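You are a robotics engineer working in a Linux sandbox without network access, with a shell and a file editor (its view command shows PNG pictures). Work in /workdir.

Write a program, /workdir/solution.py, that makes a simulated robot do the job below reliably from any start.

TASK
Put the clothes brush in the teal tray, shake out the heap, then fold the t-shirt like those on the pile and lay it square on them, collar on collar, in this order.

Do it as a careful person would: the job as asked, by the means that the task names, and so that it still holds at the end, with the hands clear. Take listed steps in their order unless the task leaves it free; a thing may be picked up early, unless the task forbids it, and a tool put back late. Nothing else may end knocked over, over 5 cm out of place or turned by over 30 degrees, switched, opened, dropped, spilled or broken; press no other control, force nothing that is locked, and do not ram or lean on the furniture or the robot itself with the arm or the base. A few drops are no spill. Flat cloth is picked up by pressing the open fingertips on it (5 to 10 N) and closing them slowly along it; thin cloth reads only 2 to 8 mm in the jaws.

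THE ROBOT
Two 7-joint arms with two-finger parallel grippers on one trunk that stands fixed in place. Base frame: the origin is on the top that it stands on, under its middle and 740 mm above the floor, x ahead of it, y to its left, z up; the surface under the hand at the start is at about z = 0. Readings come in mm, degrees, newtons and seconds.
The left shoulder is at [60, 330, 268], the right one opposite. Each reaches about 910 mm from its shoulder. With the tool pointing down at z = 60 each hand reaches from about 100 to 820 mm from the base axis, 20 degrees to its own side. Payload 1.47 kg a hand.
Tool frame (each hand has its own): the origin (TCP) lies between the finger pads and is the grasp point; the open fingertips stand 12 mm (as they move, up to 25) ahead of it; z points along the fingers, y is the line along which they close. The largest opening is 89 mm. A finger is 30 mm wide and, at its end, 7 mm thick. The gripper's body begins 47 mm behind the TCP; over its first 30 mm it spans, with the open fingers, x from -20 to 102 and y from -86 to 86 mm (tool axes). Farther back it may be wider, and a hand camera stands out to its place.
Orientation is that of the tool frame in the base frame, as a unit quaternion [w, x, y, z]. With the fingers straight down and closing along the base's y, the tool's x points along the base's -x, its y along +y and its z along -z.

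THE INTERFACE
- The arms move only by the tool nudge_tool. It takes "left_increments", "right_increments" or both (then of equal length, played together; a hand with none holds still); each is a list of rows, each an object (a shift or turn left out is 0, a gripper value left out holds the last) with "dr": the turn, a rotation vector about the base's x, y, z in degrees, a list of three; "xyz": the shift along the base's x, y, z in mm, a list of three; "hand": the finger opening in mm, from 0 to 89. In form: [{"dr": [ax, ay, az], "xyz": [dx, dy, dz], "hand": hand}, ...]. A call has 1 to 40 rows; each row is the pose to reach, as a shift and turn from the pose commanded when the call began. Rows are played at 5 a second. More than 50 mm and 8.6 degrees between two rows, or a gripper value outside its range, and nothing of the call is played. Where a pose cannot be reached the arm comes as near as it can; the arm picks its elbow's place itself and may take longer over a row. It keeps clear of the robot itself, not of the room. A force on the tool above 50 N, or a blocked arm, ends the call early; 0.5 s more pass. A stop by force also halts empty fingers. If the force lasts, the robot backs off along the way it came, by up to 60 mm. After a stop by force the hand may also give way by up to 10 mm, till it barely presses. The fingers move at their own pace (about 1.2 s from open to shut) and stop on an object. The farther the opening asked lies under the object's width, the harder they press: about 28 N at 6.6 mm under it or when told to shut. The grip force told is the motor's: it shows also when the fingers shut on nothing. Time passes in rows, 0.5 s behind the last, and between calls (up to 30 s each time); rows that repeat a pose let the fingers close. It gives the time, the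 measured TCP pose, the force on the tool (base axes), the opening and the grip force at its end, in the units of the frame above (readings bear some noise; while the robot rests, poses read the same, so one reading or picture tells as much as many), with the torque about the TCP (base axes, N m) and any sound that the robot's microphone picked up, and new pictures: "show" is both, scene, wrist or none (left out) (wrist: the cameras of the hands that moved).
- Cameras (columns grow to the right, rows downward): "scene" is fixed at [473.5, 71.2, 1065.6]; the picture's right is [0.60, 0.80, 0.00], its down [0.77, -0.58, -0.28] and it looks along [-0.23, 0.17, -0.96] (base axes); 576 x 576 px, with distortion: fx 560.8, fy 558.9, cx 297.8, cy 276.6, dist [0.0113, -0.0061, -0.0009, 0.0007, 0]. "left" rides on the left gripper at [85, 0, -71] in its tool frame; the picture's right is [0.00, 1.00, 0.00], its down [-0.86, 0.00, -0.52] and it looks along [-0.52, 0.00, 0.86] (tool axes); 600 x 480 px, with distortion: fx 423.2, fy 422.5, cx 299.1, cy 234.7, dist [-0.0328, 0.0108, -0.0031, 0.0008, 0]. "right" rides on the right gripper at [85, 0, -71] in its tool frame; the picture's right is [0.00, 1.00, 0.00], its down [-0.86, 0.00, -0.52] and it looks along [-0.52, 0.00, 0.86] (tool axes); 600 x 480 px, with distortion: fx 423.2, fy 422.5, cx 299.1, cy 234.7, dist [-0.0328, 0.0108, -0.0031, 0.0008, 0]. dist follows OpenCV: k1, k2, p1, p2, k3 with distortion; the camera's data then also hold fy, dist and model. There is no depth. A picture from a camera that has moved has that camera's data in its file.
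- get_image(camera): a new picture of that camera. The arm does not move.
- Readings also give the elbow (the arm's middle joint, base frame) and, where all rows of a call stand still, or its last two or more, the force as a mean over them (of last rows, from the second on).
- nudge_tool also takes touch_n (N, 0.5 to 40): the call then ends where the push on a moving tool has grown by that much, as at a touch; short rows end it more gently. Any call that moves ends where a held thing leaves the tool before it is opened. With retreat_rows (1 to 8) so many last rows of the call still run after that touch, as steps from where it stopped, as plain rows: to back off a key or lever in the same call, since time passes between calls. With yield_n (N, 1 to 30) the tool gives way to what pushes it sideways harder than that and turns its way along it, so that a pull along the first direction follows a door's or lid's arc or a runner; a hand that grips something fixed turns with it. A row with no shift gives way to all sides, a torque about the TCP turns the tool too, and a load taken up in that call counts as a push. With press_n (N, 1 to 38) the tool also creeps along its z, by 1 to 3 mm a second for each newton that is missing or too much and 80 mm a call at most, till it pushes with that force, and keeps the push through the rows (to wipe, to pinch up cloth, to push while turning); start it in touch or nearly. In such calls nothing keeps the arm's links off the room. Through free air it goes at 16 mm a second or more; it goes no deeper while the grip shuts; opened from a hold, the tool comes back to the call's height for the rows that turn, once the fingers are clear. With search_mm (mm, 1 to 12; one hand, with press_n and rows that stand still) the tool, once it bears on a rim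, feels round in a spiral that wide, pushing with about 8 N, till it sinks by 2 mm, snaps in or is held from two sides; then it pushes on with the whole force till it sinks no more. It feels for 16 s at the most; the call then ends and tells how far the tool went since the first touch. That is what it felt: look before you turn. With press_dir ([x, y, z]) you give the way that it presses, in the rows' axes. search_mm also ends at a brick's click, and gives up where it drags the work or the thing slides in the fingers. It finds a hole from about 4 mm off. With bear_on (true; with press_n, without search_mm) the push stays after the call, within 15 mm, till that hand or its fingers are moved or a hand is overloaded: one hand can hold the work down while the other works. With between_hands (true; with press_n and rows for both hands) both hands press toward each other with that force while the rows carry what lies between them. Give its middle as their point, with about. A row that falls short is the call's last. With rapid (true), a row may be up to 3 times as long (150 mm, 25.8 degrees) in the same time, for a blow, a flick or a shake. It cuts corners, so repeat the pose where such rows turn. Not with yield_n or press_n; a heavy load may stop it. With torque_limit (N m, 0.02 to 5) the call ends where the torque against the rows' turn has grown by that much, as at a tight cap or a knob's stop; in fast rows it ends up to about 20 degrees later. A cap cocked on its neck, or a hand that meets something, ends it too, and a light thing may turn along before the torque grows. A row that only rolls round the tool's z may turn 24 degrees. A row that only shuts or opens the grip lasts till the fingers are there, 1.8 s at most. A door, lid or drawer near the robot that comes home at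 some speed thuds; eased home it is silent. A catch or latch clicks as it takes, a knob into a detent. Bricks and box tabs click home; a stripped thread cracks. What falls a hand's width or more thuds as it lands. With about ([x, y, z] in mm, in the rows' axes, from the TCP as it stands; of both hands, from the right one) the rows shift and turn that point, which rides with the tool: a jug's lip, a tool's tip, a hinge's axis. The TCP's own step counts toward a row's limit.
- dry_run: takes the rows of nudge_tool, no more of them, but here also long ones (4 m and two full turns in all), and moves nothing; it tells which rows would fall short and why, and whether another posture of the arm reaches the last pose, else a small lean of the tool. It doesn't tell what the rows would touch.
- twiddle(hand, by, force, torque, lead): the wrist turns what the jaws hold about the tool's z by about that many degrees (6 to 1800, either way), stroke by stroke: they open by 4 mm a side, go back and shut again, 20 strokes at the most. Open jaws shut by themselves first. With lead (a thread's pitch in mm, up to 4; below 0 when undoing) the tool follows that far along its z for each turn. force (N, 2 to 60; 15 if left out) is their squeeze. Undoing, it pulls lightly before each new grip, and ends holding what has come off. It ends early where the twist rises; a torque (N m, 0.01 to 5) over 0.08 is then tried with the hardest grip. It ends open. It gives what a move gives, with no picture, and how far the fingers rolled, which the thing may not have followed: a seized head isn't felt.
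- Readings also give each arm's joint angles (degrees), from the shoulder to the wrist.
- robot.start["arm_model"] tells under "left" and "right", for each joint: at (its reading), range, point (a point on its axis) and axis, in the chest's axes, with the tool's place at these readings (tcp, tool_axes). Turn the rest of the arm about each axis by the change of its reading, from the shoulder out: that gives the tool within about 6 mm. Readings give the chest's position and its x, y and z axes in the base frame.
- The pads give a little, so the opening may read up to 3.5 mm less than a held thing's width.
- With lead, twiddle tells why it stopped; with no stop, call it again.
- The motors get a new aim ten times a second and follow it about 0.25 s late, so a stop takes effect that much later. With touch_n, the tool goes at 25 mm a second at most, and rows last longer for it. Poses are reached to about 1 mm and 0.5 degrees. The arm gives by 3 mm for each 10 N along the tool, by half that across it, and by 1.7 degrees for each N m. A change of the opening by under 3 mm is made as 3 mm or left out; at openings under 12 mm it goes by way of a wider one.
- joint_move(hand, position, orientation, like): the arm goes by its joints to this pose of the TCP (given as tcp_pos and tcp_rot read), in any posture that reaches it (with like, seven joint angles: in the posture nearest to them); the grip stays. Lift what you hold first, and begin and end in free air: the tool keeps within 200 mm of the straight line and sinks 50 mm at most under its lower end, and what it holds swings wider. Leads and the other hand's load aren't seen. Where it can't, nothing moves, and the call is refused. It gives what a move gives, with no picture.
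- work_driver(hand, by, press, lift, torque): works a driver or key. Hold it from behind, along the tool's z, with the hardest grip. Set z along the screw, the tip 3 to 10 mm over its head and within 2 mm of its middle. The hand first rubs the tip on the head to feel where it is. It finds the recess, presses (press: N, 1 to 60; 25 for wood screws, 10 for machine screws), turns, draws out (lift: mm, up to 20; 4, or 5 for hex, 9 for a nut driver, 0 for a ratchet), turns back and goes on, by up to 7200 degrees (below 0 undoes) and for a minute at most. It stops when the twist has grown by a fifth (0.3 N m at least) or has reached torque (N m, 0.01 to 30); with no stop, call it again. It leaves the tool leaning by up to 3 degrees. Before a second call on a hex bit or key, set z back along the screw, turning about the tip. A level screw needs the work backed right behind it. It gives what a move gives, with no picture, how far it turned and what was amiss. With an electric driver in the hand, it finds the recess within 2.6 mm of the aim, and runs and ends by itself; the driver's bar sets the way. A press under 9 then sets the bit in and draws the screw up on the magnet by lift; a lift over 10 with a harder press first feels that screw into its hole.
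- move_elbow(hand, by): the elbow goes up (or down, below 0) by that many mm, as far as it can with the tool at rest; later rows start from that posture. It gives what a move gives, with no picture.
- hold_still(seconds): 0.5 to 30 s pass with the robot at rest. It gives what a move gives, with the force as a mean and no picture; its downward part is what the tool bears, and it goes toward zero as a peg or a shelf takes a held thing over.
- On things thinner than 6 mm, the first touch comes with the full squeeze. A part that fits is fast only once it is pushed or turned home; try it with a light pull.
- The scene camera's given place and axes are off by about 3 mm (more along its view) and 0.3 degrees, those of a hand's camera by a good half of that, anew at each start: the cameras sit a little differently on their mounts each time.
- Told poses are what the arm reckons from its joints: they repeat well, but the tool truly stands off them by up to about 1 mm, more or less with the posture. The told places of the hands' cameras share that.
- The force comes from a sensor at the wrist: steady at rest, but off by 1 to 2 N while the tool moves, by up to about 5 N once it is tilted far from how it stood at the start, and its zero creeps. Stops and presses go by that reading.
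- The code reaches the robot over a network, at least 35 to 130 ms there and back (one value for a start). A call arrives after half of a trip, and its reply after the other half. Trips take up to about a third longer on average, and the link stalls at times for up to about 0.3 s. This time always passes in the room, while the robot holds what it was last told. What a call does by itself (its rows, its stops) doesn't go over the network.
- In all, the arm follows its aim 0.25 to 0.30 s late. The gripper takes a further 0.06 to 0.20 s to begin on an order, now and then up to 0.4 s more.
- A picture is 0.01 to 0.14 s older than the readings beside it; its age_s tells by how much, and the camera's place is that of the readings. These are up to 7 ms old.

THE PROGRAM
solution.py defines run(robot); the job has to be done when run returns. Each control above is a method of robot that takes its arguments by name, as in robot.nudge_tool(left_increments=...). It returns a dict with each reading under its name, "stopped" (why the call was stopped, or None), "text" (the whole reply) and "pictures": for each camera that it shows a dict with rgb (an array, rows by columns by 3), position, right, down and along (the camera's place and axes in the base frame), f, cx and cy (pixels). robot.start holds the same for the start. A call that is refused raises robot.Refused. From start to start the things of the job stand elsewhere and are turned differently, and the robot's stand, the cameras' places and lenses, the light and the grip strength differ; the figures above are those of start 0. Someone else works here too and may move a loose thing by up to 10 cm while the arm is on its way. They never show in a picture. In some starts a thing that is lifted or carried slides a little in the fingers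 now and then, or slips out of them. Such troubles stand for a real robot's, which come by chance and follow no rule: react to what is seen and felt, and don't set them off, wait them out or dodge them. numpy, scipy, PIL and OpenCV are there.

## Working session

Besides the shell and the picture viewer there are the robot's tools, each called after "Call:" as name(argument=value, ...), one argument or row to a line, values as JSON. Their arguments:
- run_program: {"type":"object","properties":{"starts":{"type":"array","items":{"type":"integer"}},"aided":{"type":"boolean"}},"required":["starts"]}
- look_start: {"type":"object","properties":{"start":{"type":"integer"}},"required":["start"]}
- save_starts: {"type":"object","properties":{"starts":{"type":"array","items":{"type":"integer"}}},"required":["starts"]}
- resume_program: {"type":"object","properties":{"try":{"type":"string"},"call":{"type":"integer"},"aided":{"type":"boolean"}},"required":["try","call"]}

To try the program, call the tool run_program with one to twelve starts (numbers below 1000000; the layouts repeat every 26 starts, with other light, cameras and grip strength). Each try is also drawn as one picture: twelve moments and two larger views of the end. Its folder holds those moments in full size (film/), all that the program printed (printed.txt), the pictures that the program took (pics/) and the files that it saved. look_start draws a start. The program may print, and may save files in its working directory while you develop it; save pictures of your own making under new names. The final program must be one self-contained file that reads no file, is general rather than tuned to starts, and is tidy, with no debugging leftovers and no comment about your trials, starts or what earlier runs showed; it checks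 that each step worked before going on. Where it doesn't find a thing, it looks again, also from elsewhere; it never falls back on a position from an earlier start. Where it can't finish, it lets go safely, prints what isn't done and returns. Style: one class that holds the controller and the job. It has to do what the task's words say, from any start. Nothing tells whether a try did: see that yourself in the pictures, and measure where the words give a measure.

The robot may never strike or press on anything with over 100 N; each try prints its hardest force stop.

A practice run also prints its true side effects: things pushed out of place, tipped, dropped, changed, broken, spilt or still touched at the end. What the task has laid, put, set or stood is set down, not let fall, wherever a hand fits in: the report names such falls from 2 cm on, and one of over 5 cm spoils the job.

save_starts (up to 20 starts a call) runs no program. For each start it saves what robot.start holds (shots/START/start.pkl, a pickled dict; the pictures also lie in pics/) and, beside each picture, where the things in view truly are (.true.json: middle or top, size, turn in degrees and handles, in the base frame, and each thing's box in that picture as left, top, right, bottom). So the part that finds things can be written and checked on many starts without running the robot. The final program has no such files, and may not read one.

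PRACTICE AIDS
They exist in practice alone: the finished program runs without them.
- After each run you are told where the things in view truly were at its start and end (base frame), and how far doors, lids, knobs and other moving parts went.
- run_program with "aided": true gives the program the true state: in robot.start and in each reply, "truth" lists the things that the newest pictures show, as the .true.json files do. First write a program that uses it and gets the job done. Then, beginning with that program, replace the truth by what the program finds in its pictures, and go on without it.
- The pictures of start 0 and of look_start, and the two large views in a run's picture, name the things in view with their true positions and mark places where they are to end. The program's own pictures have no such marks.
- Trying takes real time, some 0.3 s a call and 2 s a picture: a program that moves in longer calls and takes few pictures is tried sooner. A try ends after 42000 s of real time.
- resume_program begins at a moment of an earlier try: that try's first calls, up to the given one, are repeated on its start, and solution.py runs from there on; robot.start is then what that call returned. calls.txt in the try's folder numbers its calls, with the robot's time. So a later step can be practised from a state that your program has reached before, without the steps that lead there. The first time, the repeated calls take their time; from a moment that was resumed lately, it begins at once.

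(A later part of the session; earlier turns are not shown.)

```bash
cd /workdir && cat src/c_job.py
```

```text
# ---------------------------------------------------------------- the robot and its job

class ShirtFolder:
    """Moves the arms and does the job. A step that fails raises RuntimeError."""

    PINCH_OPENING = 45
    ROUNDS = 12
    OVER_EDGE = True

    def __init__(self, robot):
        self.robot = robot
        self.reading = robot.start
        self.aim = {}                 # per hand: x, y, z of the fingertips, yaw, lean x, lean y
        self.unloaded = {h: np.zeros(3) for h in HANDS}
        self.pile = None
        self.tries = 0
        for hand in HANDS:
            self.aim[hand] = np.r_[0, 0, 0, bearing(hand, self.reading[hand + "_tcp_pos"]) - 180, 0, 0]
            self.aim[hand] = self.pose(hand)

    def note(self, *words):
        pass

    # ------------------------------------------------------------ moving

    def pose(self, hand):
        """The measured pose, in the form of an aim."""
        w, x, y, z = self.reading[hand + "_tcp_rot"]
        turn = Rotation.from_quat([x, y, z, w])
        fingers = turn.apply([0, 0, 1.0])
        lean = unit(fingers[:2]) * np.degrees(np.arctan2(np.hypot(*fingers[:2]), -fingers[2]))
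        yaw = heading((tilt(lean).inv() * turn).apply([-1.0, 0, 0]))
        last = self.aim[hand][3]
        return np.r_[self.reading[hand + "_tcp_pos"] + TIP * fingers, last + wrap(yaw - last), lean]

    def force(self, hand):
        return np.array(self.reading[hand + "_force"]) - self.unloaded[hand]

    def path(self, legs, hands, most_turn):
        """The rows of these legs: per hand, a list of (aim, opening or None)."""
        now = {h: self.aim[h] for h in hands}
        rows = {h: [] for h in hands}
        for leg in legs:
            goals, count = {}, 1
            for hand in hands:
                wish, goal = leg.get(hand, {}), now[hand].copy()
                goal[:2] = wish.get("at", goal[:2])
                goal[2] = wish.get("z", goal[2])
                if "at" in wish or "z" in wish:
                    middle = bearing(hand, goal) - 180
                    goal[3] = np.clip(wish.get("yaw", goal[3]), middle - 170, middle + 170)
                    goal[4:] = lean_to_reach(hand, goal[:3]) + wish.get("lean", 0)
                change = goal - now[hand]
                count = max(count, np.linalg.norm(change[:3]) / leg.get("step", 70),
                            np.linalg.norm(change[3:]) / most_turn)
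                goals[hand] = goal
            count = int(np.ceil(count))
            for hand in hands:
                way = np.linspace(now[hand], goals[hand], count + 1)[1:]
                rows[hand] += zip([*way, *[goals[hand]] * leg.get("hold", 0)],
                                  itertools.chain([leg.get(hand, {}).get("opening")], itertools.repeat(None)))
            now = goals
        return rows

    def move(self, *legs, show="none", touch=None):
        """Play legs one after the other; with touch, return whether a touch ended them.

        A leg maps a hand to its goal (at, z, yaw, lean, opening; what is left out stays) and may
        give step (mm a row) and hold (rows to wait at its end).
        """
        hands = [h for h in HANDS if any(h in leg for leg in legs)]
        rows = self.path(legs, hands, 6 if touch else 18)
        options = {"touch_n": touch} if touch else {"rapid": True}
        total = len(rows[hands[0]])
        for first in range(0, total, 40):
            for hand in hands:
                start = attitude(self.aim[hand][3], self.aim[hand][4:])
                origin = self.aim[hand][:3] - start.apply([0, 0, TIP])
                options[hand + "_increments"] = increments = []
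                for aim, opening in rows[hand][first:first + 40]:
                    turn = attitude(aim[3], aim[4:])
                    increments.append({"xyz": (aim[:3] - turn.apply([0, 0, TIP]) - origin).tolist(),
                                       "dr": (turn * start.inv()).as_rotvec(degrees=True).tolist()})
                    if opening is not None:
                        increments[-1]["hand"] = float(opening)
            try:
                self.reading = self.robot.nudge_tool(show=show if first + 40 >= total else "none", **options)
            except self.robot.Refused as refusal:
                raise RuntimeError(f"a move was refused: {refusal}") from None
            self.aim.update({h: rows[h][first:first + 40][-1][0] for h in hands})
            short = any(np.linalg.norm(self.pose(h)[:3] - self.aim[h][:3]) > 22 for h in hands)
            if short or self.reading["stopped"]:
                self.aim.update({h: self.pose(h) for h in hands})
                if touch:
                    return True
                raise RuntimeError(f"a move ended early: {self.reading['stopped'] or 'out of reach'}")
        return False

    def watch(self, places, z=490, yaws=None, opening=89):
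        """Take the hands' cameras to these places and return their pictures."""
        yaws = yaws or {"left": -90, "right": -270}
        rise = {h: max(self.aim[h][2], 130) for h in places}
        self.move(each(places, 100, z=rise), each(places, 110, 2, at=places, z=z, yaw=yaws, opening=opening),
                  show="wrist")
        for hand in places:
            self.aim[hand] = self.pose(hand)
            self.unloaded[hand] = np.array(self.reading[hand + "_force"])
        return [self.reading["pictures"][h] for h in places]

    # ------------------------------------------------------------ the brush

    def search(self, what, finder, order):
        """Look along the table from several places until finder finds the thing."""
        for x, y in itertools.product((400, 490, 310), order):
            found = finder(self.watch({"left" if y > 0 else "right": (x, y)}, 450))
            if found:
                return found
        raise RuntimeError(f"the {what} is nowhere to be seen")

    def support(self, point):
        """The height of what a thing at this point lies on."""
        offset = abs(in_frame((self.pile["middle"], self.pile["axis"]), point))
        return 50 if offset[0] < self.pile["length"] / 2 and offset[1] < self.pile["width"] / 2 else 0

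    def see_brush(self, pictures, base=0):
        return find_rectangle(brush_mask(top_view(pictures, base + 28)), (92, 135), (24, 54))

    def see_tray(self, pictures):
        return find_rectangle(tray_mask(top_view(pictures, 18)), (148, 180), (64, 92))

    def see_pile(self, pictures, height=42):
        mask = morph(cloth_mask(top_view(pictures, height)) & (GRID[..., 1] > 230), cv2.MORPH_OPEN, 30)
        pile = find_rectangle(mask, (205, 290), (185, 260))
        if pile:
            if abs(pile["axis"][1]) > abs(pile["axis"][0]):
                pile.update(axis=left_of(pile["axis"]), length=pile["width"], width=pile["length"])
            pile["axis"] = pile["axis"] * np.sign(pile["axis"][0])
        return pile

    def pick_brush(self):
        brush = self.search("brush", self.see_brush, (420, 270, 680, -300))
        base = self.support(brush["middle"])
        for z in (150, 125, 125):
            yaw = wrap(heading(brush["axis"]), 180) - 180
            closer = self.see_brush(self.watch({"left": brush["middle"]}, base + z, {"left": yaw}, 70), base)
            if not closer:
                raise RuntimeError("the brush has moved")
            brush, shift = closer, np.linalg.norm(closer["middle"] - brush["middle"])
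            if shift < 12:
                break
        yaw = wrap(heading(brush["axis"]), 180) - 180
        self.move(each(["left"], at=brush["middle"], yaw=yaw, z=base + 85), each(["left"], 25, z=base + 42))
        if self.move(each(["left"], 10, z=base + 13), touch=5):
            raise RuntimeError("the fingers met something above the brush")
        self.move(each(["left"], opening=25))
        if not 28 < self.reading["left_opening"] < 42:
            self.move(each(["left"], opening=60))
            raise RuntimeError("the brush is not in the fingers")
        self.move(each(["left"], 40, z=base + 110))

    def set_brush_down(self, tray):
        for _ in range(3):
            yaw = wrap(heading(tray["axis"]), 180) - 180
            beside = tray["middle"] - 45 * direction(yaw) + 125 * left_of(direction(yaw))
            seen = self.see_tray(self.watch({"left": beside}, 230, {"left": yaw}, None))
            tray = seen or tray
            yaw = wrap(heading(tray["axis"]), 180) - 180
            self.move(each(["left"], at=tray["middle"], yaw=yaw, z=100), each(["left"], 25, z=46))
            self.move(each(["left"], 8, z=17.5), touch=5)
            if self.aim["left"][2] < 25:
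                break
        self.move(each(["left"], opening=46), each(["left"], 30, z=60))

    def put_brush_away(self):
        self.watch({"right": (370, -300)})
        self.pile = self.search("pile", self.see_pile, (545, 620, 470))
        for _ in range(6):
            try:
                tray = self.search("tray", self.see_tray, (680, 760, 590))
                brush = self.see_brush([self.reading["pictures"]["left"]], 4)
                if brush:
                    along, across = abs(in_frame((tray["middle"], tray["axis"]), brush["middle"]))
                    if along < 28 and across < 22 and abs(brush["axis"] @ tray["axis"]) > 0.94:
                        return
                self.pick_brush()
                self.set_brush_down(tray)
            except RuntimeError as trouble:
                self.note("trouble", trouble)
        raise RuntimeError("the brush is not in the tray")

    # ------------------------------------------------------------ handling cloth

    def look(self):
        """A top view of the work place and the shirt's mask in it."""
        for x in (370, 440, 300):
            view = top_view(self.watch({"left": (x, 260), "right": (x, -300)}), 5)
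            parts = blobs(cloth_mask(view) & (GRID[..., 1] < self.pile["middle"][1] - 130))
            if parts and parts[0].sum() * CELL ** 2 > 0.06 * SHIRT_AREA:
                return view, parts[0]
        raise RuntimeError("the t-shirt is nowhere to be seen")

    def pinch(self, points, yaws, *onward, thickness=3, leans=0, draws=None, opening=None):
        """Press the open fingertips on the cloth, close them along it and go onward with it.

        With draws, the hands shift by that much as they close, so that one finger stands still.
        """
        opening = opening or self.PINCH_OPENING
        self.move(each(points, 100, at=points, z=thickness + 110, yaw=yaws, lean=leans, opening=opening),
                  each(points, 40, z=thickness + 32, lean=leans), each(points, 16, z=thickness, lean=leans),
                  each(points, z=thickness - 3, lean=leans))
        for _ in range(4):
            loose = [h for h in points if self.force(h)[2] < 2 and self.aim[h][2] > -4]
            if loose:
                self.move(each(loose, z={h: self.aim[h][2] - 4 for h in loose}, lean=leans))
        self.note("pressed")
        heights = {h: self.aim[h][2] + np.clip(0.3 * (self.force(h)[2] - 5), -1.5, 8) for h in points}
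        ends = {h: points[h] + (draws[h] if draws else 0) for h in points}
        self.move(each(points, z={h: heights[h] - 0.3 for h in points}, lean=leans),
                  each(points, 7, 4 if draws else 6, at=ends, z=heights, lean=leans, opening=0), *onward)
        self.note("pinched")

    def check_hold(self, hands=HANDS):
        if min(self.reading[h + "_opening"] for h in hands) < 1.2:
            raise RuntimeError("the cloth is not in the fingers")

    def let_go(self):
        """Lay down on the mat whatever cloth the hands hold, and open them."""
        holding = [h for h in HANDS if 1.2 < self.reading[h + "_opening"] < 24]
        empty = [h for h in HANDS if h not in holding]
        if empty:
            self.move(each(empty, z={h: max(self.aim[h][2], 150) for h in empty}))
            self.watch({h: (370, SIDE[h] * 400) for h in empty}, 380)
        if holding:
            span = min(np.linalg.norm(self.aim["left"][:2] - self.aim["right"][:2]), 500)
            span = span if len(holding) == 2 else 0
            self.move(each(holding, z=480), each(holding, at=pair((480, -20), 90, span)),
                      each(holding, 50, at=pair((280, -20), 90, span), z=40), each(holding, opening=50))

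    def hang_and_catch(self, hand, keep):
        """Shake what one hand holds, trail it over the mat and pinch its far end with the other."""
        other, side = OTHER[hand], SIDE[hand]
        yaw = {"left": -90, "right": -270}
        self.move({hand: dict(z=200), other: dict(z=max(self.aim[other][2], 200), opening=89)},
                  {hand: dict(at=(390, -side * 60), z=640, yaw=yaw[hand]), "step": 80,
                   other: dict(at=(370, -side * 440), z=380, yaw=yaw[other])},
                  *[each([hand], 140, z=z) for z in (550, 640, 550, 640)],
                  each([hand], 50, at=(390, -20 - side * 130), z=595),
                  each([hand], 55, at=(390, -20 + side * 80), z=350),
                  {hand: dict(at=(390, -20 + side * 300), z=190), "step": 55,
                   other: dict(at=(370, -20 - side * 230), z=395)}, show="wrist")
        self.check_hold([hand])
        holder = self.aim[hand][:2]
        view = top_view([self.reading["pictures"][other]], 6)
        parts = blobs(cloth_mask(view) & (side * GRID[..., 1] < side * holder[1] - 90))
        if not parts:
            raise RuntimeError("no end of the t-shirt lies on the table")
        cloth = GRID[parts[0]]
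        point = grip_point(parts[0], cloth[np.linalg.norm(cloth - holder, axis=1).argmax()])
        self.note("tail", view, parts[0], [point])
        points = {other: point}
        self.pinch(points, choose_yaws(points, {other: left_of(point - holder)}), each([other], 40, z=110))
        self.check_hold(HANDS if keep else [other])

    def shake_out(self, mask):
        """Lift the heap by a corner, shake it, and work round to holding two far ends of it."""
        edge = outline(mask)
        indices, turn = corners(edge, 7)
        hands = ["right" if edge[i][1] < 120 else "left" for i in indices]
        sharpest = np.argmax([turn[i] - 200 * (edge[i][0] > 585 or edge[i][0] < 170) for i in indices])
        hand, corner = hands[sharpest], edge[indices[sharpest]]
        points = {hand: grip_point(mask, corner)}
        self.pinch(points, choose_yaws(points, {hand: left_of(corner - points[hand])}), each([hand], 40, z=110))
        self.check_hold([hand])
        self.hang_and_catch(hand, False)
        self.hang_and_catch(OTHER[hand], True)
        return self.lay(self.stretch(90, np.linalg.norm(self.aim["left"][:3] - self.aim["right"][:3])))

    def raising(self, points, yaws, angle):
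        """Legs that lift two held points and bring the line between them round to this angle."""
        middle = (points["left"] + points["right"]) / 2
        line = points["left"] - points["right"]
        turn, span = wrap(angle - heading(line)), np.linalg.norm(line)
< truncated lines 283-288 >
...:
            yaws = {h: self.aim[h][3] for h in HANDS}
            self.move(each(z=200), each(step=80, hold=1, at=pair(airing_place(angle), angle, span), z=490, yaw=yaws))
        self.check_hold()
        while True:
            pull = (self.force("right") - self.force("left"))[:2] @ direction(angle) / 2
            self.note("stretch", round(span), round(pull, 1))
            if pull > 1.8 or span > 600:
                return span - min(6 + 3 * pull, 25)
            span += 30 if pull < 0.5 else 18
            self.move(each(at=pair(airing_place(angle), angle, span)))

    def lay(self, span, middle=-20, near=None):
        """Shake what both hands hold and draw it onto the table over the far edge."""
        beside = 330 - span / 2 - abs(middle)
        near = near or max(170, 60 + np.sqrt(max(215 ** 2 - beside ** 2, 0)))

        def at(x, z, step, hold=0):
            return each(step=step, hold=hold, at=pair((x, middle), 90, span), z=z)

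        if self.OVER_EDGE:
            way = [at(680, 440, 60), at(680, 230, 70, 1), at(near + 170, 95, 55)]
        else:
            depth = 320 if span > 450 else 450
            way = [at(630, 490, 60, 1), at(630, depth, 50), at(near + 110, 80, 55)]
        self.move(at(470, 510, 140), at(350, 470, 140, 1), at(470, 510, 140, 1), at(350, 470, 140, 1),
                  at(600, 490, 70), *way, at(near, 10, 40, 1))
        self.check_hold()
        self.move(each(opening=45), each(step=40, z=70))
        return pair((near, middle), 90, span)

    def lay_sideways(self, span, angle):
        """Lay what both hands hold along the table, so that the held edge runs away from the robot."""
        way = -1 if angle > 90 else 1

        def at(y, z, step):
            return each(step=step, at=pair((385, way * y), angle, span), z=z)

        self.move(at(-235, 460, 60), at(70, 130, 55), at(185, 10, 40))
        self.check_hold()
        self.move(each(opening=45), each(step=40, z=70))
        return pair((385, way * 185), angle, span)

    def lift_edge(self, mask, ends, angle):
        """Pinch two corners (per hand), raise them at this angle and stretch; return the span."""
        points = {h: grip_point(mask, ends[h]) for h in HANDS}
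        line = points["left"] - points["right"]
        closings = {}
        for hand in HANDS:
            lean = lean_to_reach(hand, np.r_[points[hand], 0])
            closings[hand] = left_of(lean if np.linalg.norm(lean) > 7 else line)
        span = np.linalg.norm(line)
        yaws = choose_yaws(points, closings, wrap(angle - heading(line)), pair((300, -20), angle, span))
        self.pinch(points, yaws, *self.raising(points, yaws, angle), each(hold=1))
        return self.stretch(angle, span)

    @staticmethod
    def assignments(edge):
        """The ways to give an edge's two ends to the hands without crossing the arms."""
        ways = [dict(zip(HANDS, ends)) for ends in (edge["ends"], edge["ends"][::-1])]
        ways.sort(key=lambda w: w["right"][1] - w["left"][1])
        return [w for w in ways if abs(wrap(heading(w["left"] - w["right"]) - 90)) < 108
                and all(140 < np.linalg.norm(w[h] - SHOULDER[h][:2]) < 780 for h in HANDS)]

    def lay_by_hem(self, view, mask, hem):
        """Hold the hem's corners. Lay the shirt face down if the hands allow it, else sideways."""
        cloth = in_frame((np.mean(hem["ends"], 0), hem["inward"]), GRID)
        chest = (abs(cloth[..., 0] - 270) < 90) & (abs(cloth[..., 1]) < 70)
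        face_up = (print_mask(view) & mask & chest).sum() > 40
        known = mask[chest].mean() > 0.9 and mask.sum() * CELL ** 2 > 0.66 * SHIRT_AREA
        ways = self.assignments(hem)
        self.note("hem", "known", known, "face up", face_up, len(ways))
        for ends in ways:
            keeps_face = left_of(ends["right"] - ends["left"]) @ hem["inward"] > 0
            if keeps_face != face_up and (known or len(ways) == 2):
                return self.lay(self.lift_edge(mask, ends, 90), 0, 150)
        angle = 180 if ways[0]["left"][0] < ways[0]["right"][0] else 0
        return self.lay_sideways(self.lift_edge(mask, ways[0], angle), angle)

    def next_edge(self, edges, held):
        """The outer edge to hold next: a long one that starts at a point that was just held."""
        def score(edge):
            near = [min(np.linalg.norm(end - p) for p in held.values()) < 70 for end in edge["ends"]]
            return min(edge["length"], 400) - 1.5 * edge["bulge"] + 150 * any(near)

        across = unit(left_of(held["left"] - held["right"]))
        free = [e for e in edges if max(abs((end - held["left"]) @ across) for end in e["ends"]) > 110]
        return max(free, key=score, default=None)

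    def spread_out(self):
        """Regrasp until the shirt lies open, face down, hem near; return its mask and frame."""
        held, edge_holds, by_hem = None, 0, False
        for _ in range(self.ROUNDS):
            view, mask = self.look()
            edges = [e for e in stretches(view, mask) if self.assignments(e)]
            hem = find_hem(edges, held if by_hem else None)
            by_hem = bool(hem)
            edge = hem or (held and edge_holds < 2 and self.next_edge(edges, held))
            self.note("state", view, mask, edge["ends"] if edge else [],
                      "hem" if hem else "edge", edge and round(edge["length"]), edge and round(edge["stitching"], 3))
            if hem and self.lies_open(view, mask, hem):
                return mask, shirt_frame(mask, hem)
            try:
                if hem:
                    held = self.lay_by_hem(view, mask, hem)
                elif edge:
                    edge_holds += 1
                    held = self.lay(self.lift_edge(mask, self.assignments(edge)[0], 90))
                else:
                    edge_holds = 0
                    held = self.shake_out(mask)
            except RuntimeError as trouble:
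                self.note("trouble", trouble)
                self.let_go()
        raise RuntimeError("the t-shirt does not lie open")

    def lies_open(self, view, mask, hem):
        if hem["inward"][0] < 0.95 or hem["length"] < 280 or (print_mask(view) & mask).sum() > 40:
            return False
        frame = shirt_frame(mask, hem)
        cloth = in_frame(frame, GRID[mask])
        widths = np.diff(profile(cloth, 0, range(50, 380, 30)))
        self.note("open?", frame, widths.ravel(), cloth[:, 0].max())
        self.tries += 1
        return cloth[:, 0].max() > 445 - 35 * self.tries and widths.min() > 300 - 25 * self.tries and abs(frame[0][1]) < 60

    # ------------------------------------------------------------ folding

    def outermost(self, mask, frame, side, low, high):
        """The place to pinch the cloth that lies farthest to one side, between two heights."""
        cloth = in_frame(frame, GRID[mask])
        cloth = cloth[(cloth[:, 0] > low) & (cloth[:, 0] < high)]
        return from_frame(frame, *cloth[(side * cloth[:, 1]).argmax()])

    def pull_sleeves(self, mask, frame):
        """Draw both sleeves out to the sides until they are taut."""
        tips = {h: self.outermost(mask, frame, SIDE[h], 230, 500) for h in HANDS}
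        if min(abs(in_frame(frame, tips[h])[1]) for h in HANDS) > 240:
            return False
        points = {h: grip_point(mask, tips[h], 26) for h in HANDS}
        goals = {h: from_frame(frame, 340, SIDE[h] * 265) for h in HANDS}
        steps = int(max(np.linalg.norm(goals[h] - points[h]) for h in HANDS) / 28) + 1
        self.pinch(points, choose_yaws(points, {h: frame[1] for h in HANDS}), each(step=25, z=50))
        for k in range(1, steps + 1):
            self.move(each(at={h: points[h] + k / steps * (goals[h] - points[h]) for h in HANDS}))
            pull = (self.force("right") - self.force("left"))[:2] @ left_of(frame[1]) / 2
            self.note("sleeves", k, steps, round(pull, 1))
            if pull > 1.5:
                break
        self.move(each(step=25, z=6), each(opening=45), each(step=40, z=70))
        return True

    FOLD_ACROSS = True

    def fold_over(self, points, reaches, inward, thickness=3, landing=10, across=True):
        """Pinch these points and turn each over a fold line that lies its reach farther inward."""
        opening = self.PINCH_OPENING
        taken = opening / 2 if across else 15
        yaws = choose_yaws(points, {h: inward if across else left_of(inward) for h in points})
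        radii = {h: max(reaches[h] - taken, 15) for h in points}
        arc = []
        for angle in np.radians((35, 70, 105, 140, 165, 180)):
            at = {h: points[h] + inward * (taken + radii[h] - (radii[h] - 4) * np.cos(angle) - 4) for h in points}
            z = {h: landing + 0.7 * radii[h] * np.sin(angle) for h in points}
            arc.append(each(points, 45, at=at, z=z))
        draws = {h: inward * taken for h in points} if across else None
        self.pinch(points, yaws, *arc, thickness=thickness, draws=draws)
        onward = {h: self.aim[h][:2] + 12 * inward for h in points}
        self.move(each(points, 6, 1, at=onward, opening=30), each(points, 30, z=landing + 60))

    def fold_side(self, mask, frame, hand):
        """Fold this hand's side of the shirt in, sleeve and all."""
        side, half = SIDE[hand], self.pile["width"] / 2
        points = {hand: grip_point(mask, self.outermost(mask, frame, side, 5, 40), 26),
                  OTHER[hand]: grip_point(mask, self.outermost(mask, frame, side, 300, 500), 26)}
        reaches = {h: side * in_frame(frame, points[h])[1] - half + 10 * (h == hand) for h in HANDS}
        self.fold_over(points, reaches, -side * left_of(frame[1]), across=self.FOLD_ACROSS)

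    def tuck_in(self, mask, frame):
        """Fold in what still sticks out at a side; return whether anything did."""
        half = self.pile["width"] / 2
        for hand in HANDS:
            tip = self.outermost(mask, frame, SIDE[hand], 0, 500)
            if abs(in_frame(frame, tip)[1]) > half + 28:
                points = {hand: grip_point(mask, tip, 26)}
                reach = abs(in_frame(frame, points[hand])[1]) - half + 5
                self.fold_over(points, {hand: reach}, -SIDE[hand] * left_of(frame[1]), landing=14,
                               across=self.FOLD_ACROSS)
                return True
        return False

    def fold_in_half(self, mask, frame):
        """Lay the hem just short of the collar."""
        cloth = in_frame(frame, GRID[mask])
        right, left = np.nanmedian(profile(cloth, 0, (20, 30, 40)), 0)
        middle, half = (left + right) / 2, max((left - right) / 2 - 22, 72)
        stations = {h: middle + SIDE[h] * half for h in HANDS}
        starts = {h: profile(cloth, 1, [stations[h]], 12)[0, 0] + 13 for h in HANDS}
        fold = cloth[:, 0].max() - self.pile["length"] + 9
        self.fold_over({h: from_frame(frame, starts[h], stations[h]) for h in HANDS},
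                       {h: fold - starts[h] for h in HANDS}, frame[1], thickness=6, landing=20)

    SLEEVES = True

    def fold(self, mask, frame):
        for _ in range(2 * self.SLEEVES):
            if not self.pull_sleeves(mask, frame):
                break
            view, mask = self.look()
            hem = find_hem(stretches(view, mask), pair(frame[0], heading(left_of(frame[1])), SHIRT_WIDTH))
            frame = shirt_frame(mask, hem) if hem else frame
            self.note("sleeves out", view, mask, [], frame)
        for hand in HANDS:
            self.fold_side(mask, frame, hand)
            view, mask = self.look()
            self.note("side", view, mask, [], frame)
        for _ in range(2):
            if not self.tuck_in(mask, frame):
                break
            view, mask = self.look()
            self.note("tucked", view, mask, [], frame)
        self.fold_in_half(mask, frame)
        return frame

    PACKET = "edge"

    def stack(self, frame):
        """Take the folded shirt by its shoulders and lay it face up on the pile."""
        self.pile = self.search("pile", self.see_pile, (545, 620, 470))
        view, mask = self.look()
        self.note("packet", view, mask, [], frame)
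        cloth = in_frame(frame, GRID[mask])
        top = cloth[:, 0].max()
        right, left = np.nanmedian(profile(cloth, 0, top - np.arange(50, 200, 15)), 0)
        middle, up = (left + right) / 2, frame[1]
        fold = np.nanmedian(profile(cloth, 1, middle + np.arange(-70, 71, 20))[:, 0])
        half = max((left - right) / 2 - (12 if self.PACKET == "side" else 26), 93 if self.PACKET == "side" else 75)
        along = np.mean(profile(cloth, 1, middle + np.array([-80, 80]), 12)[:, 1]) - (26 if self.PACKET == "side" else 18)
        points = {h: from_frame(frame, along, middle + SIDE[h] * half) for h in HANDS}
        if self.PACKET == "side":
            closings, draws, depth = {h: left_of(up) for h in HANDS}, None, along - 15 - fold
            leans = {h: -SIDE[h] * 12 * left_of(up) for h in HANDS}
        else:
            closings, draws, depth = {h: up for h in HANDS}, {h: -18 * up for h in HANDS}, along - 25 - fold
            leans = {h: -(14 if self.PACKET == "tilt" else 0) * up for h in HANDS}
        axis, angle = self.pile["axis"], heading(left_of(self.pile["axis"]))
        far = self.pile["middle"] + axis * (top - fold) / 2
        yaws = choose_yaws(points, closings, wrap(angle - heading(left_of(up))), pair(far, angle, 2 * half))
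        peel = [each(step=45, at=pair(from_frame(frame, fold + depth * c, middle), heading(left_of(up)), 2 * half),
                     z=15 + depth * s, lean=leans if self.PACKET == "side" else 0)
                for c, s in ((0.92, 0.2), (0.55, 0.65), (0.15, 0.95), (0.1, 1.3))]
        self.pinch(points, yaws, *peel, thickness=9, leans=leans, draws=draws, opening=50)
        self.check_hold()
        self.note("lifted")
        yaws = {h: yaws[h] + wrap(angle - heading(left_of(up))) for h in HANDS}
        leans = {"left": leans["left"] if self.PACKET == "side" else 0, "right": 0}

        def over(back, height, step, hold=0):
            return each(step=step, hold=hold, at=pair(far - back * axis, angle, 2 * half), z=50 + height,
                        yaw=yaws, lean=leans)

        self.move(over(-15, depth + 35, 40, 3))
        self.note("above")
        self.move(over(-15, depth - 5, 20), over(0.45 * depth, 0.65 * depth, 30), over(0.85 * depth, 0.25 * depth, 30),
                  over(depth, 18, 20, 1))
        self.note("down")
        self.move(each(opening=40), each(step=25, z=140))
        self.watch({"right": (370, -100)}, 350)
        self.note("final", top_view(self.watch({"left": (400, 545)}, 450), 65), None, [], (self.pile["middle"], axis))

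    def run(self):
        try:
            self.put_brush_away()
            self.stack(self.fold(*self.spread_out()))
        except RuntimeError as trouble:
            self.note("trouble", trouble)
            print("Not done:", trouble)
            self.let_go()


def run(robot):
    ShirtFolder(robot).run()
```

```bash
cd /workdir && cat src/d_dev.py src/e_var.py && cat tm.py && ls
```

```text
# ================================================================ development only
import os, time, traceback, pickle
class Spy:
    def __init__(s, robot, dev): s.r=robot; s.dev=dev; s.start=robot.start; s.Refused=robot.Refused; s.n=0
    def __getattr__(s, name):
        def call(**kw):
            if s.dev.film and kw.get('show')=='none': kw['show']='wrist'
            r=getattr(s.r,name)(**kw); s.n+=1
            if s.dev.film and name=='nudge_tool':
                for c,p in r['pictures'].items(): cv2.imwrite('f%03d_%s.jpg'%(s.n,c[0]),np.asarray(p['rgb'])[...,::-1])
            with open('text.txt','a') as f: print('#',s.n,name,'\n',r['text'],file=f)
            return r
        return call
class Dev(ShirtFolder):
    LIMIT=235; film=False
    def fold(s,*a): s.film=True; return super().fold(*a)
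    def __init__(s, robot):
        s.f=open('log.txt','w'); s.t0=time.time(); s.k=0
        super().__init__(Spy(robot,s))
    def note(s, what, *a):
        r=s.reading
        if a and isinstance(a[0],np.ndarray) and a[0].ndim==3:
            view,mask,pts=a[:3]; a=a[3:]; s.k+=1
            pickle.dump(dict(what=what,call=s.robot.n,t=r['t'],view=view.astype(np.float16),mask=mask,pts=pts,rest=a),open('v%02d.pkl'%s.k,'wb')); a=('v%02d'%s.k,*a)
        def fmt(x):
            if isinstance(x,(tuple,list)): return '('+' '.join(map(fmt,x))+')'
            if isinstance(x,np.ndarray): return str(np.round(x,2 if abs(x).max()<2 else 0).tolist()).replace('.0,',',').replace('.0]',']').replace(' ','')
            return str(x)
        print('#%d %.0f/%.0f'%(s.robot.n,r['t'],time.time()-s.t0),what,*map(fmt,a),'|',*['%s %s o%.1f Fz%.1f'%(h[0],fmt(s.pose(h)[:3]),r[h+'_opening'],s.force(h)[2]) for h in HANDS],file=s.f,flush=True)
        if what in ('lifted','above','down') :
            for c in ('scene','left'): cv2.imwrite('n_%s_%s.png'%(what,c),np.asarray(s.robot.get_image(camera=c)['pictures'][c]['rgb'])[...,::-1])
        if what=='state' and r['t']>s.LIMIT-50 or what=='hem' and r['t']>s.LIMIT-70 or what=='state' and 'edge' in a and r['t']>s.LIMIT-85: raise TimeoutError
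def run(robot):
    j=Dev(robot); n=int(os.getcwd().split('start')[-1])
    try: variant(j,n); j.run()
    except TimeoutError: print('timeout',file=j.f,flush=True)
    except Exception: traceback.print_exc(file=j.f); j.f.flush(); print('exception')
STARTS=[0,2,3,7,1,11,5,9,4,13,6,10]
def variant(j,n):
    k=STARTS.index(n) if n in STARTS else 0
    j.PACKET=('edge','tilt','side')[k%3]; j.FOLD_ACROSS=bool(k//2%2); j.PINCH_OPENING=(45,36)[(k+k//4)%2]; j.SLEEVES=k not in (4,9,10); j.OVER_EDGE=k not in (1,6,8,11)
    j.note('variant',j.PACKET,'across',j.FOLD_ACROSS,j.PINCH_OPENING,'sleeves',j.SLEEVES,'edge',j.OVER_EDGE)
import sys,os,runpy,glob,pickle; sys.path.insert(0,'/workdir')
from mock import Mock
import numpy as np
n=int(sys.argv[1]); d=f'/workdir/tmp/mock_start{n}'; os.makedirs(d,exist_ok=True); os.chdir(d); os.system('rm -f v*.pkl text.txt')
f=Mock(n,int(sys.argv[2]),flat=(1 if len(sys.argv)>3 else None))
runpy.run_path('/workdir/solution.py')['run'](f); print('robot time',f.t)
base.py
exp.py
exp005.py
fake.py
kin.py
mk.sh
mock.py
pics
runs
shots
solution.py
src
src_v1
start0
sv.py
t1.py
t2.py
t3.py
t4.py
tf.py
tfit.py
tm.py
tmp
tools.py
tv.py
```

```bash
cd /workdir && sed -n 275,295p src/c_job.py && cat mock.py sv.py tfit.py tools.py
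```

```text
        self.hang_and_catch(OTHER[hand], True)
        return self.lay(self.stretch(90, np.linalg.norm(self.aim["left"][:3] - self.aim["right"][:3])))

    def raising(self, points, yaws, angle):
        """Legs that lift two held points and bring the line between them round to this angle."""
        middle = (points["left"] + points["right"]) / 2
        line = points["left"] - points["right"]
        turn, span = wrap(angle - heading(line)), np.linalg.norm(line)
        return [each(step=80, at=pair(middle + k * (airing_place(angle) - middle), angle - (1 - k) * turn, span),
                     z=130 + 360 * k, yaw={h: yaws[h] + k * turn for h in HANDS}) for k in (0, 0.25, 0.5, 0.75, 1)]

    def stretch(self, angle, span):
        """Draw the raised hands apart until the cloth between them is taut; return their span."""
        if min(self.aim[h][2] for h in HANDS) < 400:
            yaws = {h: self.aim[h][3] for h in HANDS}
            self.move(each(z=200), each(step=80, hold=1, at=pair(airing_place(angle), angle, span), z=490, yaw=yaws))
        self.check_hold()
        while True:
            pull = (self.force("right") - self.force("left"))[:2] @ direction(angle) / 2
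            self.note("stretch", round(span), round(pull, 1))
            if pull > 1.8 or span > 600:
"""kinematic robot + crude single-sheet cloth + drawn pictures (development only)"""
import numpy as np, cv2, json, pickle
from scipy.spatial import Delaunay
from scipy.spatial.transform import Rotation as Rot
from fake import Fake
from tools import project
HALF=[(0,-18),(35,-12),(60,0),(165,-50),(280,-124),(225,-222),(172,-205),(172,-465)]
POLY=np.array(HALF+[(-x,y) for x,y in HALF[::-1][:-1]],np.float32)
def inside(P,m=0): return np.array([cv2.pointPolygonTest(POLY,(float(a),float(b)),True)>m for a,b in P])
b=[]
for p,q in zip(POLY,np.roll(POLY,-1,0)):
    n=max(1,round(np.linalg.norm(q-p)/22)); b+=[p+(q-p)*i/n for i in range(n)]
g=np.array([(x+(11 if j%2 else 0),y) for j,y in enumerate(np.arange(-465+19,0,19.)) for x in np.arange(-286,290,22.)])
UV=np.vstack([b,g[inside(g,10)]]); D=Delaunay(UV); TRI=D.simplices[inside(UV[D.simplices].mean(1),1)]
ED=np.unique(np.sort(np.vstack([TRI[:,[0,1]],TRI[:,[1,2]],TRI[:,[0,2]]]),1),axis=0); L0=np.linalg.norm(UV[ED[:,0]]-UV[ED[:,1]],axis=1)
groups=[];left=list(range(len(ED)))
while left:
    used=set();grp=[];rest=[]
    for e in left:
        if ED[e,0] in used or ED[e,1] in used: rest.append(e)
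        else: grp.append(e); used|=set(ED[e])
    groups.append((ED[grp,0],ED[grp,1],L0[grp])); left=rest
dd=np.linalg.norm(UV[:,None]-UV[None],axis=2); BI,BJ=np.where(np.triu((dd>34)&(dd<48))); BL=dd[BI,BJ]
from scipy.sparse.csgraph import shortest_path
vis=np.where(dd<70,dd,0); GEO=shortest_path(vis)
F=np.stack(np.meshgrid(np.arange(-280,280,1.3),np.arange(-465,0,1.3)),-1).reshape(-1,2); F=F[inside(F)]; si=D.find_simplex(F); F=F[si>=0]; si=si[si>=0]
BC=np.einsum('nij,nj->ni',D.transform[si,:2],F-D.transform[si,2]); BC=np.c_[BC,1-BC.sum(1)]; FV=D.simplices[si]
COL=np.tile([150.,85,48],(len(F),1)); COL[abs(F[:,1]+449)<2]*=0.85
PR=(np.hypot(F[:,0],F[:,1]+215)<35)|((abs(F[:,0])<6)&(F[:,1]>-200)&(F[:,1]<-120)); COL[abs(np.hypot(F[:,0],F[:,1]-5)-65)<3]*=0.7
e1=UV[FV[:,1]]-UV[FV[:,0]]; e2=UV[FV[:,2]]-UV[FV[:,0]]; SG=np.sign(e1[:,0]*e2[:,1]-e1[:,1]*e2[:,0])
def box(c,yaw,w,l,z):
    R=Rot.from_euler('z',yaw,degrees=True).as_matrix(); return np.array([[a*w/2,b*l/2,0] for a,b in ((1,1),(1,-1),(-1,-1),(-1,1))])@R.T+[c[0],c[1],z]
class Mock(Fake):
    def __init__(s,n,seed=0,flat=None):
        super().__init__(n); s.T={t['name']:dict(t) for t in s.start['truth'] if 'centre' in t}; del s.start['truth']; rng=s.rng=np.random.default_rng(seed)
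        s.T.setdefault('teal tray',dict(centre=[420,640,10],yaw=80)); s.T.setdefault('clothes brush',dict(centre=[480,260,10],yaw=80)); s.T.setdefault('folded orange t-shirt',dict(centre=[400,450,10],yaw=92))
        P=np.c_[UV+[0,232],np.zeros(len(UV))]
        if flat is None:
            P=Rot.random(random_state=seed).apply(P); P[:,2]-=P[:,2].min()-5; P[:,:2]*=0.45; P+=[430,10,0]
        else: P=np.c_[P[:,1]+362,P[:,0],P[:,2]]; s.T['clothes brush']=dict(s.T['teal tray'])
        s.P=P; s.V=np.zeros_like(P); s.air=np.zeros(len(P)); s.held={}; s.og={h:89. for h in s.arm}; s.brush=False; s.clock=0; s.sleep=0; s.film=[]
        for i in range(12): s.step(.2)
    def tip(s,h): p,R=s.now[h]; return p+24.5*R[:,2]
    def floor(s,P):
        t=s.T['folded orange t-shirt']; on=(abs(P[:,0]-t['centre'][0])<135)&(abs(P[:,1]-t['centre'][1])<115)&(P[:,2]>30)
        return np.where(on,50,np.where((P[:,0]<602)&(P[:,2]>-15),0,-700))
    def step(s,dt):
        s.clock+=dt
        for h in s.arm:
            t=s.tip(h); was=s.og[h]; s.og[h]+=np.clip(s.o[h]-s.og[h],-74*dt,74*dt); b=s.T['clothes brush']
            if h=='left' and s.og[h]<34 and np.linalg.norm(t[:2]-b['centre'][:2])<15 and t[2]<30: s.brush=True
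            if h=='left' and s.og[h]>36: s.brush=False
            if h=='left' and s.brush: b['centre']=[t[0],t[1],t[2]]; y=s.now[h][1][:,1]; b['yaw']=np.degrees(np.arctan2(y[1],y[0]))
            if s.og[h]<1 and was>=1:
                i=np.flatnonzero((np.linalg.norm(s.P[:,:2]-t[:2],axis=1)<19)&(abs(s.P[:,2]-t[2])<25))
                if len(i): s.held[h]=[i,t.copy(),(s.P[i]-t)*[1,1,0]]
            if s.og[h]>10: s.held.pop(h,None)
        if not s.held and s.sleep>6: return
        s.sleep=0 if s.held else s.sleep+1; n=int(dt/.008); P=s.P; w=np.ones(len(P))
        for h,(i,_,_) in s.held.items(): w[i]=0
        for k in range(n):
            O=P.copy(); s.V[:,2]-=9810*.008; P+=s.V*.008*.95; fl=s.floor(O)
            for h,(i,t0,off) in s.held.items():
                P[i]=t0+(s.tip(h)-t0)*(k+1)/n+off; off*=0.97
                d=P-P[i[0]]; r=np.linalg.norm(d,axis=1); lim=GEO[i].max(0)*1.03+12; far=(r>lim)&(w>0); P[far]-=d[far]*(1-lim[far]/r[far])[:,None]
            d=P[BJ]-P[BI]; l=np.linalg.norm(d,axis=1)+1e-6; c=d*(0.006*np.minimum(l-BL,0)/l)[:,None]
            for a in range(3): P[:,a]+=w*(np.bincount(BI,c[:,a],len(P))-np.bincount(BJ,c[:,a],len(P)))
            for it in range(2):
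                for a,b,l0 in groups:
                    d=P[b]-P[a]; l=np.sqrt((d*d).sum(1))+1e-6; c=d*((l-l0)/l/np.maximum(w[a]+w[b],1e-6))[:,None]; P[a]+=c*w[a,None]; P[b]-=c*w[b,None]
                pen=np.maximum(fl-P[:,2],0)*w; P[:,2]+=pen; m=P[:,:2]-O[:,:2]; P[:,:2]-=m*np.minimum(1,0.9*pen/(np.linalg.norm(m,axis=1)+1e-9))[:,None]
                out=(P[:,2]<-15)&(P[:,0]<603); P[out,0]=603
            s.V=(P-O)/.008; up=P[:,2]>np.maximum(fl,0)+9; s.air[up]=s.clock+k*.008
        for h in s.held: s.held[h][1]=s.tip(h)
    def picture(s,c):
        pic=dict(s.start['pictures'][c])
        if c!='scene':
            p,R=s.now[c]; pic.update(position=(p+R@[85,0,-71]).tolist(),right=R[:,1].tolist(),down=(R@[-.8566,0,-.516]).tolist(),along=(R@[-.516,0,.8566]).tolist())
        H,W=pic['rgb'].shape[:2]; u,v=np.meshgrid(np.arange(W),np.arange(H)); ray=np.array(pic['along'])+((u-pic['cx'])/pic['f'])[...,None]*pic['right']+((v-pic['cy'])/pic['fy'])[...,None]*pic['down']; pic['dist']=[0]*5
        o=np.array(pic['position'])
        def hit(z): return o[:2]+ray[...,:2]*((z-o[2])/np.minimum(ray[...,2:],-1e-3))
        G=hit(0); im=np.where((G[...,0]<602)[...,None],[96.,100,95],[70.,52,44]); im[(abs(G[...,0]-390)<180)&(abs(G[...,1]-35)<200)]=(35,60,45)
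        for n,w,l,z,col in (('teal tray',75,160,18,(25,70,76)),('folded orange t-shirt',215,244,45,(140,85,48)),('clothes brush',34,110,28,(125,105,75))):
            t=s.T[n]; d=hit(z+(s.tip('left')[2]-13 if n[0]=='c' and s.brush else 0))-t['centre'][:2]; a=np.radians(t['yaw']); im[(abs(d@[np.cos(a),np.sin(a)])<w/2)&(abs(d@[-np.sin(a),np.cos(a)])<l/2)]=col
        X=(s.P[FV]*BC[...,None]).sum(1); N=np.cross(s.P[FV[:,1]]-s.P[FV[:,0]],s.P[FV[:,2]]-s.P[FV[:,0]])*SG[:,None]; front=((o-X)*N).sum(1)>0
        col=np.where((PR&front)[:,None],[58.,42,50],COL)*(0.75+0.25*abs(N[:,2:])/(np.linalg.norm(N,axis=1)[:,None]+1e-9))*np.where(front,1,.93)[:,None]
        order=np.argsort(np.maximum(X[:,2]-9,0)+(s.air[FV]*BC).sum(1)*1e-2); order=order[(X[order,2]>-15)|(X[order,0]>604)]; X[:,2]+=3; uv=project(pic,X[order]); ok=(uv[:,0]>1)&(uv[:,0]<W-2)&(uv[:,1]>1)&(uv[:,1]<H-2); uv=uv[ok].astype(int); col=col[order][ok]
        off=np.array([(0,0),(0,1),(1,0),(1,1)]); U=(uv[:,None]+off).reshape(-1,2); im[U[:,1],U[:,0]]=np.repeat(col,4,0)
        pic['rgb']=im.astype(np.uint8); return pic
    def reply(s,cams=()):
        r=super().reply(cams); pull=0
        if len(s.held)==2:
            d=s.tip('left')-s.tip('right'); pull=max(0,np.linalg.norm(d)-GEO[np.ix_(s.held['left'][0],s.held['right'][0])].min()+5)*0.1*d/np.linalg.norm(d)
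        for h in s.arm:
            t=s.tip(h); n=(np.linalg.norm(s.P[:,:2]-t[:2],axis=1)<30).sum(); th=min(12,1+n*.45)
            r[h+'_force']=(np.array([0,0,3.3*max(0,th-t[2]-1)*(t[2]<15 and t[1]<230)])+pull*(-1 if h=='left' else 1)).tolist(); r[h+'_opening']=4. if h in s.held else 34. if h=='left' and s.brush else s.og[h]
        return r
"""python3 sv.py OUT cols scale filter dirs... : montage of the saved views"""
from tv import *
import pickle,re
out,cols,scale,flt=sys.argv[1],int(sys.argv[2]),float(sys.argv[3]),sys.argv[4]; ims=[];lab=[]
for d in sys.argv[5:]:
    for f in sorted(glob.glob(d+'/v*.pkl')):
        v=pickle.load(open(f,'rb'))
        if not re.search(flt,v['what']): continue
        im=show(v['view'].astype(np.float32))
        for p in v['pts']: cv2.circle(im,px(p),5,(255,255,0),1)
        fr=[r for r in v['rest'] if isinstance(r,tuple)]
        if fr:
            if v['what']=='final': P=[from_frame(fr[0],a*122,b*107) for a,b in ((1,1),(1,-1),(-1,-1),(-1,1))]
            else: P=[from_frame(fr[0],a,b*107) for a,b in ((465,1),(465,-1),(0,-1),(0,1))]
            for a,b in zip(P,P[1:]+P[:1]):
                for k in np.linspace(0,1,25): 
                    q=px(a+(b-a)*k)
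                    if 0<=q[0]<im.shape[1]: im[q[1],q[0]]=(255,255,255)
        im=crop(im,y0=60,y1=818) if v['what']=='final' else crop(im,y0=-400,y1=330)
        ims.append(cv2.resize(im,None,fx=scale,fy=scale,interpolation=cv2.INTER_AREA if scale<1 else cv2.INTER_CUBIC)); lab.append('%s %s %s'%(d.split('start')[-1],f[-6:-4],v['what'][:6]))
montage(ims,cols,out,labels=lab); print(len(ims))
from tv import *
import pickle,re
ims=[];lab=[]
for d in sys.argv[2:]:
    for f in sorted(glob.glob(d+'/v*.pkl'))[1:]:
        v=pickle.load(open(f,'rb'))
        if v['what']!='state': continue
        view=v['view'].astype(np.float32); t=time.time(); mask=v['mask']
        frame=match_shirt(view,mask); t=time.time()-t
        im=show(view); cv2.polylines(im,[np.array([px(p) for p in from_frame(frame,*SHIRT.T)],np.int32)],True,(255,255,0),1)
        name='%s %s'%(d.split('start')[-1],f[-6:-4])
        hem=[misfit(mask,frame,np.array([(50,172),(0,172),(0,0)])*m) for m in (1,MIRROR)]
        sho=[misfit(mask,frame,np.array([(420,173),SHOULDER_END,(455,103)])*m) for m in (1,MIRROR)]
        sid=[misfit(mask,frame,np.array([(20,172),(260,176)])*m) for m in (1,MIRROR)]
        cuf=[misfit(mask,frame,np.array([(330,250),CUFF,(378,241)])*m) for m in (1,MIRROR)]
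        L=in_frame(frame,GRID); body=(abs(L[...,1])<135)&(L[...,0]>30)&(L[...,0]<430); low=(abs(L[...,1])<172)&(L[...,0]>0)&(L[...,0]<80)
        c=creases(view,mask)
        print('%-6s'%name,'hem %3.0f %3.0f  sho %3.0f %3.0f  side %3.0f %3.0f cuff %3.0f %3.0f'%(*hem,*sho,*sid,*cuf),'crease %.3f %.3f'%((c[body]>0.15).mean(),(c[low]>0.2).mean()),'E',table_edge(view),'%.1fs'%t)
        ims.append(cv2.resize(crop(im,y0=-400,y1=330),None,fx=.85,fy=.85,interpolation=cv2.INTER_AREA)); lab.append(name)
montage(ims,6,sys.argv[1],labels=lab)
import cv2, numpy as np, glob, json, pickle
def montage(ims, cols, out, size=None, labels=None):
    r=[]
    for i,im in enumerate(ims):
        if isinstance(im,str): im=cv2.imread(im)
        if size: im=cv2.resize(im,size,interpolation=cv2.INTER_AREA)
        im=im.copy()
        if im.ndim==2: im=cv2.cvtColor(im,cv2.COLOR_GRAY2BGR)
        if labels: cv2.putText(im,str(labels[i]),(4,18),0,0.6,(0,255,255),2)
        r.append(im)
    h=max(i.shape[0] for i in r); w=max(i.shape[1] for i in r)
    rows=(len(r)+cols-1)//cols
    M=np.zeros((rows*h,cols*w,3),np.uint8)
    for i,im in enumerate(r):
        M[i//cols*h:i//cols*h+im.shape[0], i%cols*w:i%cols*w+im.shape[1]]=im
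    cv2.imwrite(out,M)
def project(pic,P):
    P=np.asarray(P,float); d=P-np.asarray(pic['position'],float)
    z=d@np.asarray(pic['along']); x=d@np.asarray(pic['right'])/z; y=d@np.asarray(pic['down'])/z
    k1,k2,p1,p2,k3=pic['dist']; r2=x*x+y*y; g=1+k1*r2+k2*r2*r2+k3*r2**3
    xd=x*g+2*p1*x*y+p2*(r2+2*x*x); yd=y*g+p1*(r2+2*y*y)+2*p2*x*y
    u=pic['f']*xd+pic['cx']; v=pic['fy']*yd+pic['cy']
    bad=(z<=1)|(r2>2.0)
    return np.stack([np.where(bad,-1e4,u),np.where(bad,-1e4,v)],-1)
def ortho(pic,z=0,x0=700,x1=-200,y0=900,y1=-500,s=2.0,grid=True):
    xs=np.arange(x0,x1,-s); ys=np.arange(y0,y1,-s)
    X,Y=np.meshgrid(xs,ys,indexing='ij')
    uv=project(pic,np.stack([X,Y,np.full_like(X,z)],-1)).astype(np.float32)
    im=cv2.remap(np.ascontiguousarray(pic['rgb'][...,::-1]),uv[...,0],uv[...,1],cv2.INTER_LINEAR)
    if grid:
        for x in range(int(np.ceil(x1/100))*100,int(x0)+1,100):
            r=int((x0-x)/s); im[min(r,len(im)-1),::4]=255; cv2.putText(im,str(x),(0,r),0,0.4,(0,255,255),1)
        for y in range(int(np.ceil(y1/100))*100,int(y0)+1,100):
            c=int((y0-y)/s); im[::4,min(c,im.shape[1]-1)]=255; cv2.putText(im,str(y),(c,10),0,0.4,(0,255,255),1)
    return im
def loadpic(path):
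    p=json.load(open(path.replace('.png','.json'))); p['rgb']=cv2.imread(path)[...,::-1].copy(); return p
import os
def fused(run,idx,s=2.0,x0=680,x1=40,y0=380,y1=-440,z=5):
    """ortho of wrist pictures with this index: left half from left cam, right half from right"""
    ims={c:ortho(loadpic(f'{run}/pics/{idx:03d}_{c}.png'),z,x0,x1,y0,y1,s,False) for c in ('left','right') if os.path.exists(f'{run}/pics/{idx:03d}_{c}.png')}
    a=ims['left']; k=int((y0+20)/s); a[:,k:]=ims['right'][:,k:]; return a
def looks(run):
    out=[]
    for f in sorted(glob.glob(run+'/pics/*_left.json')):
        p=json.load(open(f))['position']
        if abs(p[2]-585)<25 and abs(p[1]-345)<20 and abs(p[0]-370)<22: out.append(int(os.path.basename(f)[:3]))
    return out
```

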